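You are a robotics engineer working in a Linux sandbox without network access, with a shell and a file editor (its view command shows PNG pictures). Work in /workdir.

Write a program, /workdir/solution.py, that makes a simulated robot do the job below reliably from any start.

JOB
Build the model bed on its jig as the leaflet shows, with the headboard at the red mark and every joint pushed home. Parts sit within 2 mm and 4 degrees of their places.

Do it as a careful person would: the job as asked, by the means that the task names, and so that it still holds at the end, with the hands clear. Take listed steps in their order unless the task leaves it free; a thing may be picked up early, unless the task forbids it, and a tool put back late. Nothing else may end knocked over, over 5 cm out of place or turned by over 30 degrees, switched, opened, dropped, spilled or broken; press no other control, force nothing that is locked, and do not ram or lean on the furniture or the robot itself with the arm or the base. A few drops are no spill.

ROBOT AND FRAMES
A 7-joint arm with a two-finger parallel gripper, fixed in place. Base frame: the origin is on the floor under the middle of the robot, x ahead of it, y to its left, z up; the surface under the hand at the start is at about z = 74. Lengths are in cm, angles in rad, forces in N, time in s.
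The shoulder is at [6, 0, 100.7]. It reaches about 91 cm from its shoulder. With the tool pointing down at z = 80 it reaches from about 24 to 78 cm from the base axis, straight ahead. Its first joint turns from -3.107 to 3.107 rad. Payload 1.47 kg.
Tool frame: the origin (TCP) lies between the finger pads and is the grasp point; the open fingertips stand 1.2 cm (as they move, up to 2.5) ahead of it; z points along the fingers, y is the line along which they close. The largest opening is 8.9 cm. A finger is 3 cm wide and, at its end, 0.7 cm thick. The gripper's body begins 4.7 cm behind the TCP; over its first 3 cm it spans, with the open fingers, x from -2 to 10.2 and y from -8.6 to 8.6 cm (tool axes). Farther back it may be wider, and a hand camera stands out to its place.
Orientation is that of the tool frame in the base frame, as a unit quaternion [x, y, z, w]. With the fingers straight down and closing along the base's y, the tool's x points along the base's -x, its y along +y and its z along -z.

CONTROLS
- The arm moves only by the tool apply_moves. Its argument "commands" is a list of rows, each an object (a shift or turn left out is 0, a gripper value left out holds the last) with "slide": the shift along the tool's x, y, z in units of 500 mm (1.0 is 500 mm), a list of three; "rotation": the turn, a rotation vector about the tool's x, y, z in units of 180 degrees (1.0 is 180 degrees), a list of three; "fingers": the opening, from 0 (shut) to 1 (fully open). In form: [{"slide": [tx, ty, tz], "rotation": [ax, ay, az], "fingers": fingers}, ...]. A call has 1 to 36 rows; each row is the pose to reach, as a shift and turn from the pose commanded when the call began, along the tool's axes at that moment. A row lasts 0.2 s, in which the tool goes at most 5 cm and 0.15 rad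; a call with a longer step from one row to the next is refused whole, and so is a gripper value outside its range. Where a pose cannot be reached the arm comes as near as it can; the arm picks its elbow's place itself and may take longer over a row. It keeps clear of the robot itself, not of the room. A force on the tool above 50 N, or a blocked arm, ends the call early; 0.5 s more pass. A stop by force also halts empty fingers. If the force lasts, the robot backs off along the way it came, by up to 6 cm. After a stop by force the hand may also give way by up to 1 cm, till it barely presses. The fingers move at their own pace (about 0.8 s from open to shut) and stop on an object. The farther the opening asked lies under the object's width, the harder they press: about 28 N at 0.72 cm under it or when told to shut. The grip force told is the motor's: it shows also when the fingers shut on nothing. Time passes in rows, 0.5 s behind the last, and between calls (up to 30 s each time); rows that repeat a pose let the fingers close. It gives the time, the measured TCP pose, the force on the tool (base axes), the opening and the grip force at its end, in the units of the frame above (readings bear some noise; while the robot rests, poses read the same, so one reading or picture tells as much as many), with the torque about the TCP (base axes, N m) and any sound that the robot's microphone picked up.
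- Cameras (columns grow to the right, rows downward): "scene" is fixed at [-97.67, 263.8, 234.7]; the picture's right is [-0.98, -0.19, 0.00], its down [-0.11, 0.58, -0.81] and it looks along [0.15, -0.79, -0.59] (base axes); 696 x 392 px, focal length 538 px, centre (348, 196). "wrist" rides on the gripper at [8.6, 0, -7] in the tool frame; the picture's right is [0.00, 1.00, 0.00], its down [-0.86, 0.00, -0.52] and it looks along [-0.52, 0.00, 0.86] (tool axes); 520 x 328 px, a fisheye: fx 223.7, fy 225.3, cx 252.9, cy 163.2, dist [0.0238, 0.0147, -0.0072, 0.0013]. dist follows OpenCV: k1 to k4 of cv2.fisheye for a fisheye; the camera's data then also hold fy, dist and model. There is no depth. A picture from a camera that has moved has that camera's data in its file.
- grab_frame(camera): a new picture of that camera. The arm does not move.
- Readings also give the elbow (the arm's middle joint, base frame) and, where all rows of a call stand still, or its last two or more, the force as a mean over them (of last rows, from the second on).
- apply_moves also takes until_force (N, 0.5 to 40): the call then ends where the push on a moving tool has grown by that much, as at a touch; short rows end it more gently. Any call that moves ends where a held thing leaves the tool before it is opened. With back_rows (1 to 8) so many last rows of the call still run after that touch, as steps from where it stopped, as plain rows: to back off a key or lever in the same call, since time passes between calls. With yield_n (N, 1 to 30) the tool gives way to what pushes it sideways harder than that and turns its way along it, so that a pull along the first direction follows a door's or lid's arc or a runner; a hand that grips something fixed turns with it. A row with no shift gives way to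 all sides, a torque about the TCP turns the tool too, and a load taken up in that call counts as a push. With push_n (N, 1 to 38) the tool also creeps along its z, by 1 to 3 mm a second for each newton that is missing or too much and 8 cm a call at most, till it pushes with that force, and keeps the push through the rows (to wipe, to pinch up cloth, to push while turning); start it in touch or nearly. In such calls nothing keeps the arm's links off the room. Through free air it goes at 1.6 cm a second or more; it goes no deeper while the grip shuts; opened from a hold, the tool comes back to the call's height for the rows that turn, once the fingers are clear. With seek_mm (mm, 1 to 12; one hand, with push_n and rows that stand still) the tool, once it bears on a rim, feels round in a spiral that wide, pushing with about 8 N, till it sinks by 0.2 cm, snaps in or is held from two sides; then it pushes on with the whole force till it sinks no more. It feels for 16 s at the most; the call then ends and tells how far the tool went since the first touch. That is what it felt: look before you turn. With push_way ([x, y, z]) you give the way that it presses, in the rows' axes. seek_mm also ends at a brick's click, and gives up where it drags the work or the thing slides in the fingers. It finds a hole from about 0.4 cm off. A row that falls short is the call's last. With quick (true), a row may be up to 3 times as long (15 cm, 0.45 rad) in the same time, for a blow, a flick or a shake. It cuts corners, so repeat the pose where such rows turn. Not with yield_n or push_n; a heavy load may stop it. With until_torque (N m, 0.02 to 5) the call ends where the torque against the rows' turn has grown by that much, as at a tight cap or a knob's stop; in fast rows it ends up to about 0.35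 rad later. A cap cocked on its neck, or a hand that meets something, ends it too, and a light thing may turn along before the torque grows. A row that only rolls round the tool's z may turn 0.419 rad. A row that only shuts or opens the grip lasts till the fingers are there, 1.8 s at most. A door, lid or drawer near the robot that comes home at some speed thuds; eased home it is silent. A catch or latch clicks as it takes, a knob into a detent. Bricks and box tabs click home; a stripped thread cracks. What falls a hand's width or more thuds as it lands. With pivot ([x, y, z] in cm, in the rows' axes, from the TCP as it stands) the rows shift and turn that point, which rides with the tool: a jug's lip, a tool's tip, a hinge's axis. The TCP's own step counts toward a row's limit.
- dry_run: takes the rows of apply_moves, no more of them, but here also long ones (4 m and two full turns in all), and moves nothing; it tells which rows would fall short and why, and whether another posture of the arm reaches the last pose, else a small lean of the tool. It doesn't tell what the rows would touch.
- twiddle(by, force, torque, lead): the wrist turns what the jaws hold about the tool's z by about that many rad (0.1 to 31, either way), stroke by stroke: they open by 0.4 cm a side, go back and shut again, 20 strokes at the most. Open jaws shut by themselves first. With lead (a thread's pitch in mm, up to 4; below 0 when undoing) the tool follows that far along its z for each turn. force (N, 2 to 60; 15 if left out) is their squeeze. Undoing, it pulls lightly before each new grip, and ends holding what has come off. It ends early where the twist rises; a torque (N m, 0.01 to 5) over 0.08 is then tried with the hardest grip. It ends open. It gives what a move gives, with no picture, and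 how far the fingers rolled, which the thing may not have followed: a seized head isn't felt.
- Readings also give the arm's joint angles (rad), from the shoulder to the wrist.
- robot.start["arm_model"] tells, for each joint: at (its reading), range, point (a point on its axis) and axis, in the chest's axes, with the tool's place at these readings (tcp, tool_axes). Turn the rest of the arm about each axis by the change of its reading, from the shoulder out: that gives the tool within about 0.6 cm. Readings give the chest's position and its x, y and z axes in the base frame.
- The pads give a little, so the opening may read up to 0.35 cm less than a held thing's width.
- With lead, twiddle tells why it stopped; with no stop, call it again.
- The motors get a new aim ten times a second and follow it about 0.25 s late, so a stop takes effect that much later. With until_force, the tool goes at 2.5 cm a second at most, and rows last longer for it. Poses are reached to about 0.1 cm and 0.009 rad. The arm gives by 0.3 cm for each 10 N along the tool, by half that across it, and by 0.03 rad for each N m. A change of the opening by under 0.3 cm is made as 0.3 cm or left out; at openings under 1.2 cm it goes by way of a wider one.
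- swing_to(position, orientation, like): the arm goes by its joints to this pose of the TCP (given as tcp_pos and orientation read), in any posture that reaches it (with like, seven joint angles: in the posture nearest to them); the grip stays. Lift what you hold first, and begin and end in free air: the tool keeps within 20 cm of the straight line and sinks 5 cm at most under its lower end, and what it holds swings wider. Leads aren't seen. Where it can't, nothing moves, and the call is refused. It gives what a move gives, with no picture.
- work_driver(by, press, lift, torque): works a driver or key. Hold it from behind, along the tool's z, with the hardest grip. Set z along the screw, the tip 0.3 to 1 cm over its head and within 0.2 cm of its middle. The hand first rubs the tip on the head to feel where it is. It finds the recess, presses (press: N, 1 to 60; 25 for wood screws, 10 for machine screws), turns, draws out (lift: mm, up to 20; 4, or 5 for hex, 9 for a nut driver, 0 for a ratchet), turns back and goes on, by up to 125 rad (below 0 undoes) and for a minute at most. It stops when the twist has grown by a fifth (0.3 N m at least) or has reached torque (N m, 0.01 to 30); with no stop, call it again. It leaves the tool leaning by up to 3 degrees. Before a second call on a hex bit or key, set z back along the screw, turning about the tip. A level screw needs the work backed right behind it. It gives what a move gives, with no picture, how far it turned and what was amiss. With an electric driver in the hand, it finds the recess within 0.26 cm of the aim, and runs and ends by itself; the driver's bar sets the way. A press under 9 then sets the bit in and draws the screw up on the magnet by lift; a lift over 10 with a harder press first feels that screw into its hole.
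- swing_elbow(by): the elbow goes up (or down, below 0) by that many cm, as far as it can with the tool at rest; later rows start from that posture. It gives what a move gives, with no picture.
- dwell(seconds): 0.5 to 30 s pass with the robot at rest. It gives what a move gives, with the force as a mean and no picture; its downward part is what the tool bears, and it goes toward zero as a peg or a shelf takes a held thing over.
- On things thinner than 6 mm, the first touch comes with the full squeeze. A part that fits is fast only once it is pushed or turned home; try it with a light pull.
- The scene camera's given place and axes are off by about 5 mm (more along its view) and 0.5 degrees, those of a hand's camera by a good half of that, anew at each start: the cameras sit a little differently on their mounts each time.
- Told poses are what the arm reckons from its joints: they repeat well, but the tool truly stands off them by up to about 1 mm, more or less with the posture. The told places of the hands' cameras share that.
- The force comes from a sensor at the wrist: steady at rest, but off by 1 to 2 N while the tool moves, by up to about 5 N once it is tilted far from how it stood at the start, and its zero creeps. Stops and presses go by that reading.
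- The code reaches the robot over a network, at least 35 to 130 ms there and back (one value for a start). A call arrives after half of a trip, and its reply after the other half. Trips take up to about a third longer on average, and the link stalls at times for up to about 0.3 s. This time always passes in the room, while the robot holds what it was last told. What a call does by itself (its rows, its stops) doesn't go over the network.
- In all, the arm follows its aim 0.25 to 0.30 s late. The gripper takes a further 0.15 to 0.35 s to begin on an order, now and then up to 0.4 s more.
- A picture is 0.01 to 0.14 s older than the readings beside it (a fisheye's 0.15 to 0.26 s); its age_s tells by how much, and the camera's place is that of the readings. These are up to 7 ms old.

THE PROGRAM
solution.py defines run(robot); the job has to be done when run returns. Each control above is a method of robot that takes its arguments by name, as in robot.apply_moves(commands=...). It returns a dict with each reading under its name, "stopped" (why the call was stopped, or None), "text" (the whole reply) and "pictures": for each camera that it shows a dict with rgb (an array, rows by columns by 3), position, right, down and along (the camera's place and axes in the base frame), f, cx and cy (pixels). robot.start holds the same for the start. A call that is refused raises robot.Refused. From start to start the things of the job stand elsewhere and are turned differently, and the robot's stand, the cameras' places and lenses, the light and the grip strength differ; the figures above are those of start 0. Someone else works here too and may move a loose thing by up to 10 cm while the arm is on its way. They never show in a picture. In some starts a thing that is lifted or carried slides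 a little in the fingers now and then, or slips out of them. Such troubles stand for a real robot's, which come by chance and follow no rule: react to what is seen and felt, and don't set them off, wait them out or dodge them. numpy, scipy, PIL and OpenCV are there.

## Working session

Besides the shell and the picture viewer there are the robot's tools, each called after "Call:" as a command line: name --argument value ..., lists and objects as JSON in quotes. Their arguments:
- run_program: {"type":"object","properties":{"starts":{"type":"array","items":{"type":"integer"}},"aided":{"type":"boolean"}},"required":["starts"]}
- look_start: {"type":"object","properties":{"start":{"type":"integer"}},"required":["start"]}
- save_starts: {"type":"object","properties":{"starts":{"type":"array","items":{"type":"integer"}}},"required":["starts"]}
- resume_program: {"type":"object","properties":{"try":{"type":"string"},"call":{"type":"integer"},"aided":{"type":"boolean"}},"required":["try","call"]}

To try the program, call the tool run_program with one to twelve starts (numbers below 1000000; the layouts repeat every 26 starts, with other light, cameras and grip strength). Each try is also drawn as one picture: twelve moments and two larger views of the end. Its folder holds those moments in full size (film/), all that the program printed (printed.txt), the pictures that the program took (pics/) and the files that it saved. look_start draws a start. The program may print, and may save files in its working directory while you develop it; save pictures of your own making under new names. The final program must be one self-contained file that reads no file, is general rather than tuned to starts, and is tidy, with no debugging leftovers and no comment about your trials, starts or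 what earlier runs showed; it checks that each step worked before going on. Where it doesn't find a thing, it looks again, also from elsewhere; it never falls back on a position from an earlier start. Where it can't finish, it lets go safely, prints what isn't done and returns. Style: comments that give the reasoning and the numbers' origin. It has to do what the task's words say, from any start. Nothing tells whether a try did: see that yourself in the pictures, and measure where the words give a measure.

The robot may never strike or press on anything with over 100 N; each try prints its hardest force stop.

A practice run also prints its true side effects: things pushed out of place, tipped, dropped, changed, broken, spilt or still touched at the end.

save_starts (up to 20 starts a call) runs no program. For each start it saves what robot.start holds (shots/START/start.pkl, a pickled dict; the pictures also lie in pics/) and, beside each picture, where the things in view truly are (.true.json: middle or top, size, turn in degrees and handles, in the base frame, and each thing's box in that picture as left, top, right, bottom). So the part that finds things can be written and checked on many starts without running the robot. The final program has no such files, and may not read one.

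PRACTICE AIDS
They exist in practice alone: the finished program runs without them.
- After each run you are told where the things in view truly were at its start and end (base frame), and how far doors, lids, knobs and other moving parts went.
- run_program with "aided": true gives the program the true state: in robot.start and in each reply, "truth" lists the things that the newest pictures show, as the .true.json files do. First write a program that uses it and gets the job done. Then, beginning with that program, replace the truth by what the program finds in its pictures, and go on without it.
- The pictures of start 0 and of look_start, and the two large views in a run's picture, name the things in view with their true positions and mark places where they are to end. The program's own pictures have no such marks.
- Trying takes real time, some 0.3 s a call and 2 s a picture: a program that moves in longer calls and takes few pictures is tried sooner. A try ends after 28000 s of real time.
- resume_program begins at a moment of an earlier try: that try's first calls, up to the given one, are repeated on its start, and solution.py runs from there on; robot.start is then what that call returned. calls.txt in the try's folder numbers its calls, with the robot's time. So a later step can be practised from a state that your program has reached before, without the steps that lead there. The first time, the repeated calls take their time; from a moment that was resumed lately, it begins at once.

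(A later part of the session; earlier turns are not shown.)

View /workdir/dev/ends5.png

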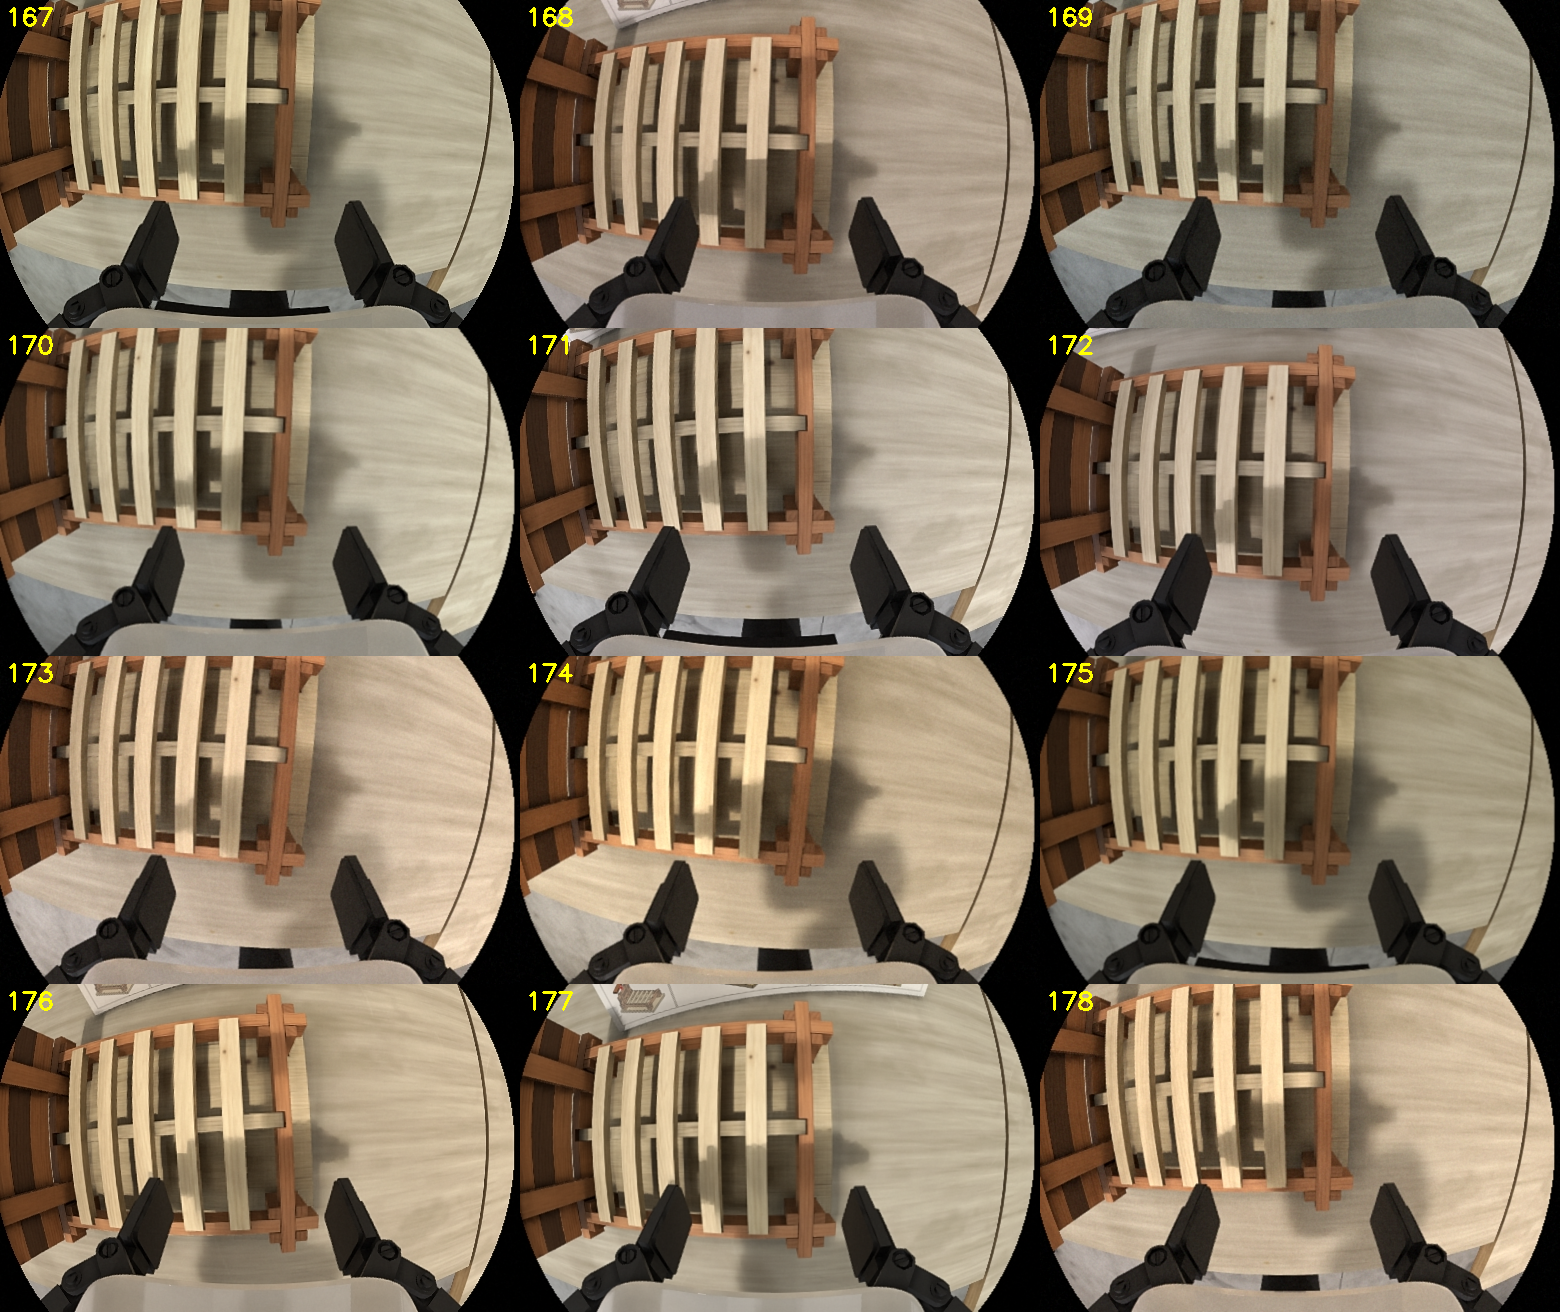

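View /workdir/runs/052_start173/film.png

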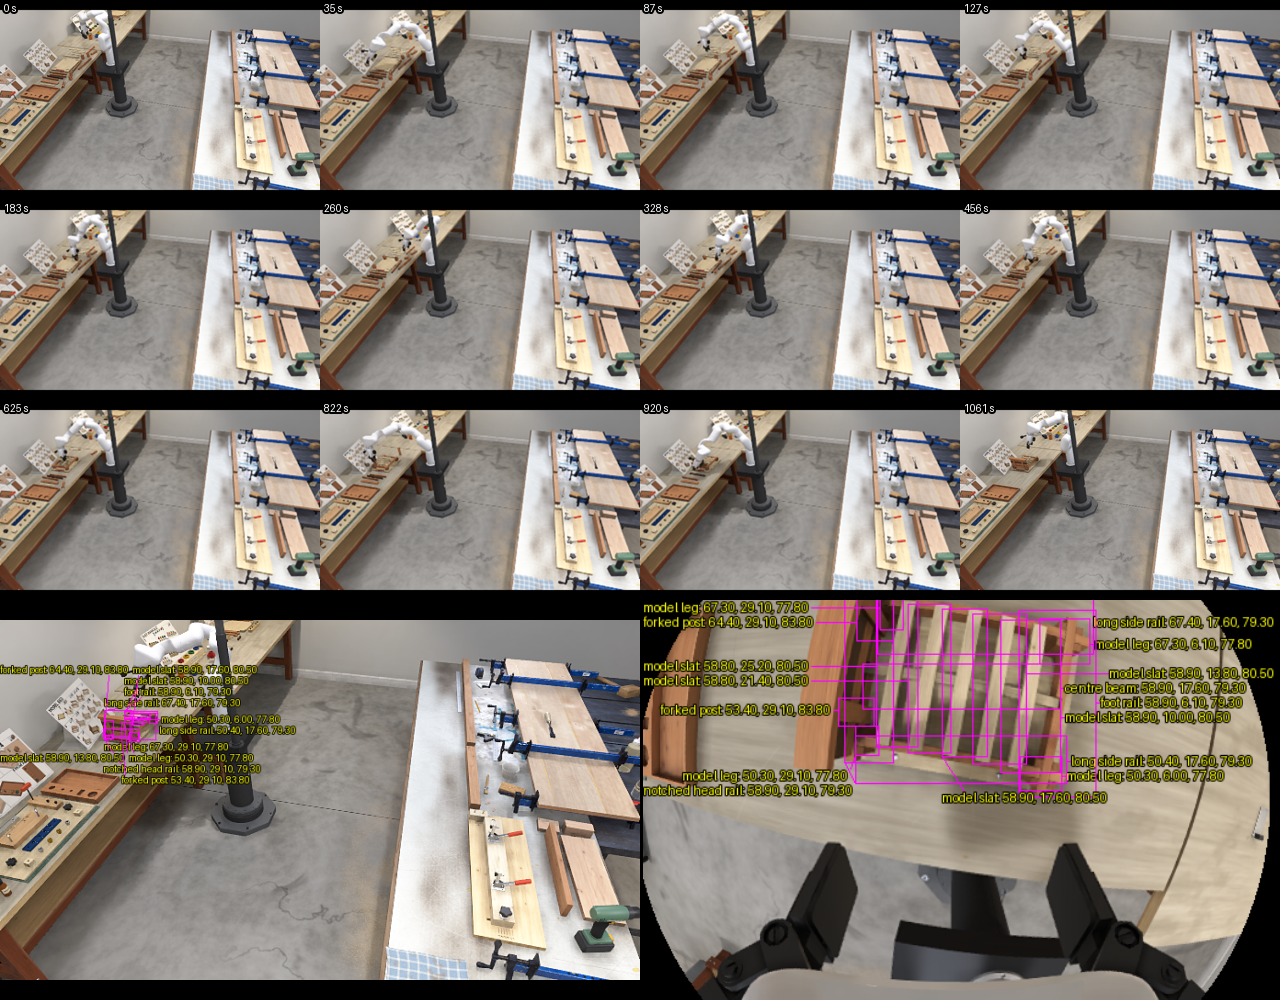

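```bash
cd /workdir && cmp solution.py dev/solution_052.py && echo same; for s in 168 169 170 172 173 176; do echo "== $s"; cat runs/052_start$s/printed.txt; done; ls runs/052_start173; grep -il "thud" runs/052_start*/calls.txt; grep -i -h -o "thud[^\"]\{0,60\}" runs/052_start*/calls.txt | sort | uniq -c; head -5 runs/052_start173/calls.txt; grep -n "open(\|pickle\|np.load\|imread\|truth" solution.py
```

```text
same
== 168
foot rail: a part slipped out of the fingers
The bed is built.
== 169
cap: the grip missed
The bed is built.
== 170
slat 1: the grip missed
The bed is built.
== 172
head rail: a part slipped out of the fingers
head rail: the grip missed
head rail: the part has slid in the fingers
plank 2: a part slipped out of the fingers
The bed is built.
== 173
right foot leg: a part slipped out of the fingers
left head leg: a part slipped out of the fingers
left head leg: a part slipped out of the fingers
left head leg: a part slipped out of the fingers
slat 5: the grip missed
right post: the part in the fingers cannot be made out
right post: the part has slid in the fingers
plank 2: a part slipped out of the fingers
The bed is built.
== 176
cap: the grip missed
The bed is built.
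calls.txt
film
film.png
pics
printed.txt
solution.py
1 0.8 s apply_moves
2 5.1 s swing_to
3 7.0 s apply_moves
4 7.0 s grab_frame
5 8.9 s apply_moves
```

View /workdir/dev/ends2.png

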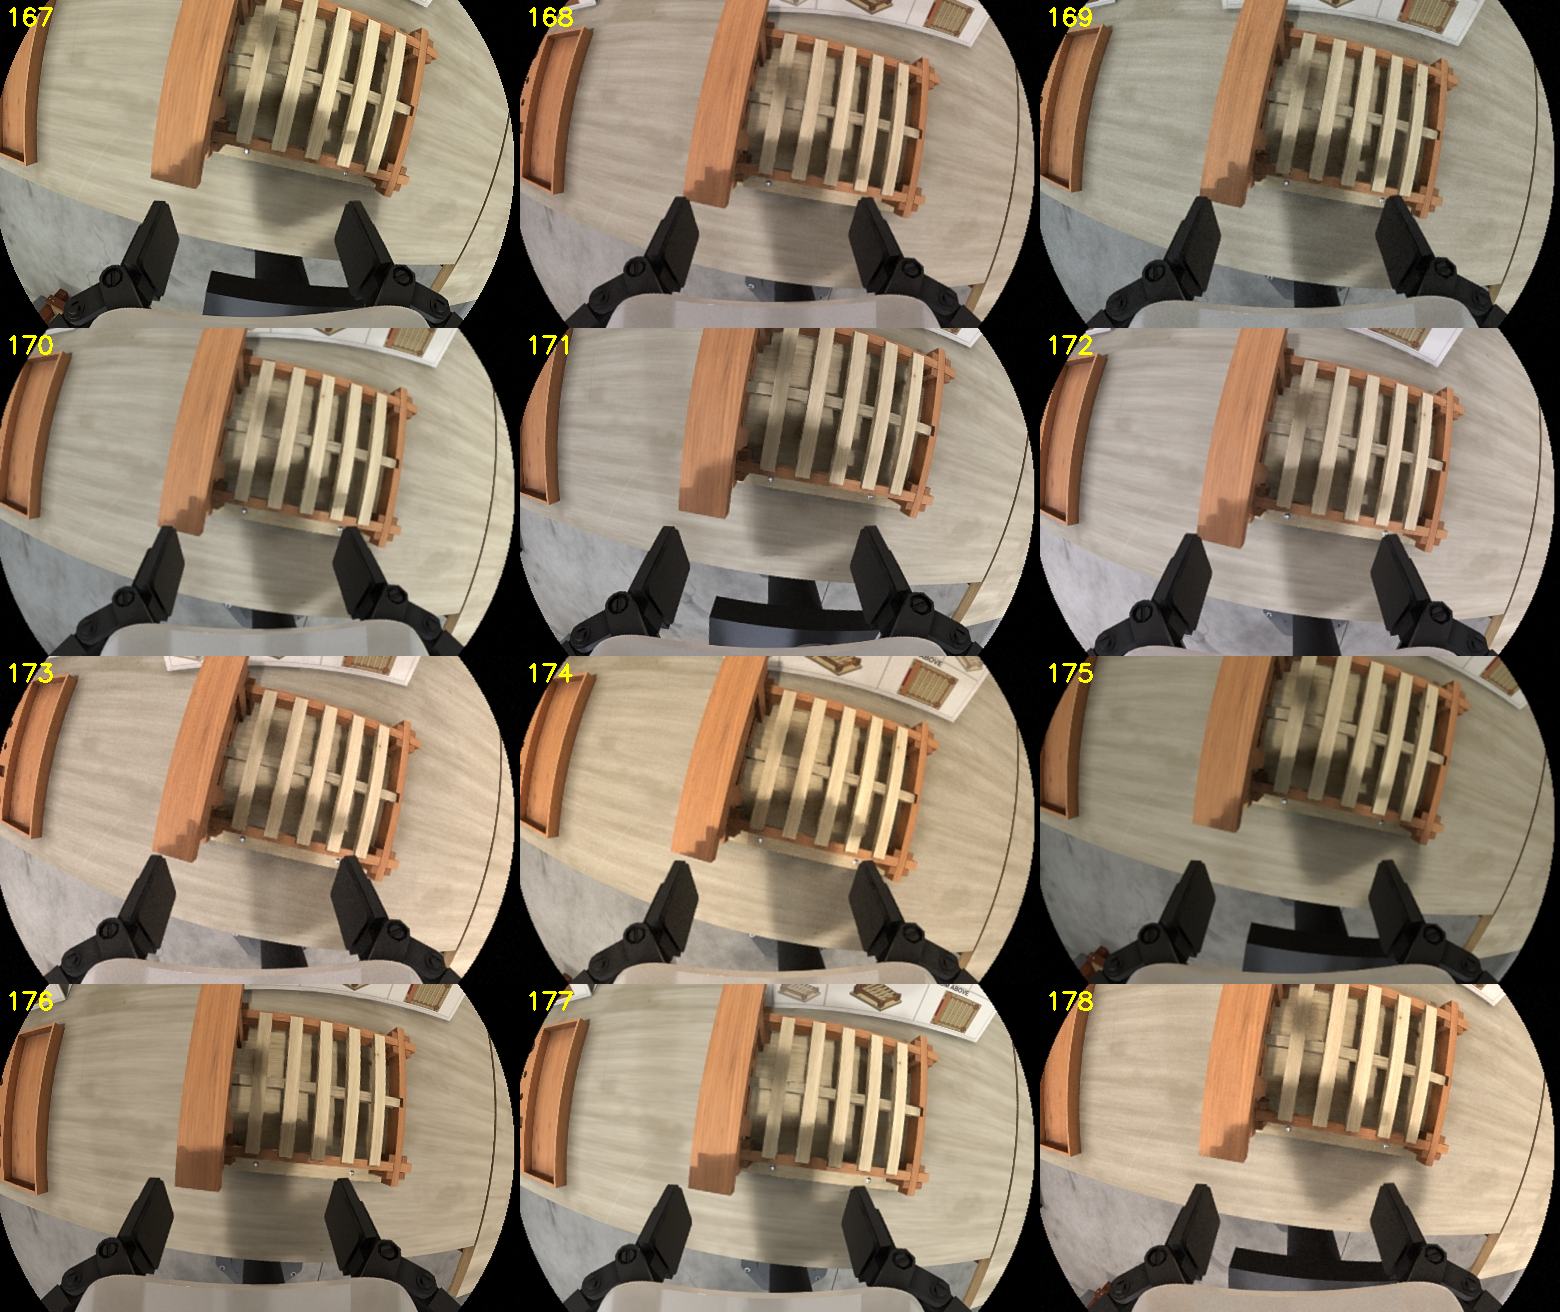

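```bash
cd /workdir && cmp solution.py runs/052_start178/solution.py && echo "solution.py is the tested file"; sync
```

```text
solution.py is the tested file
```

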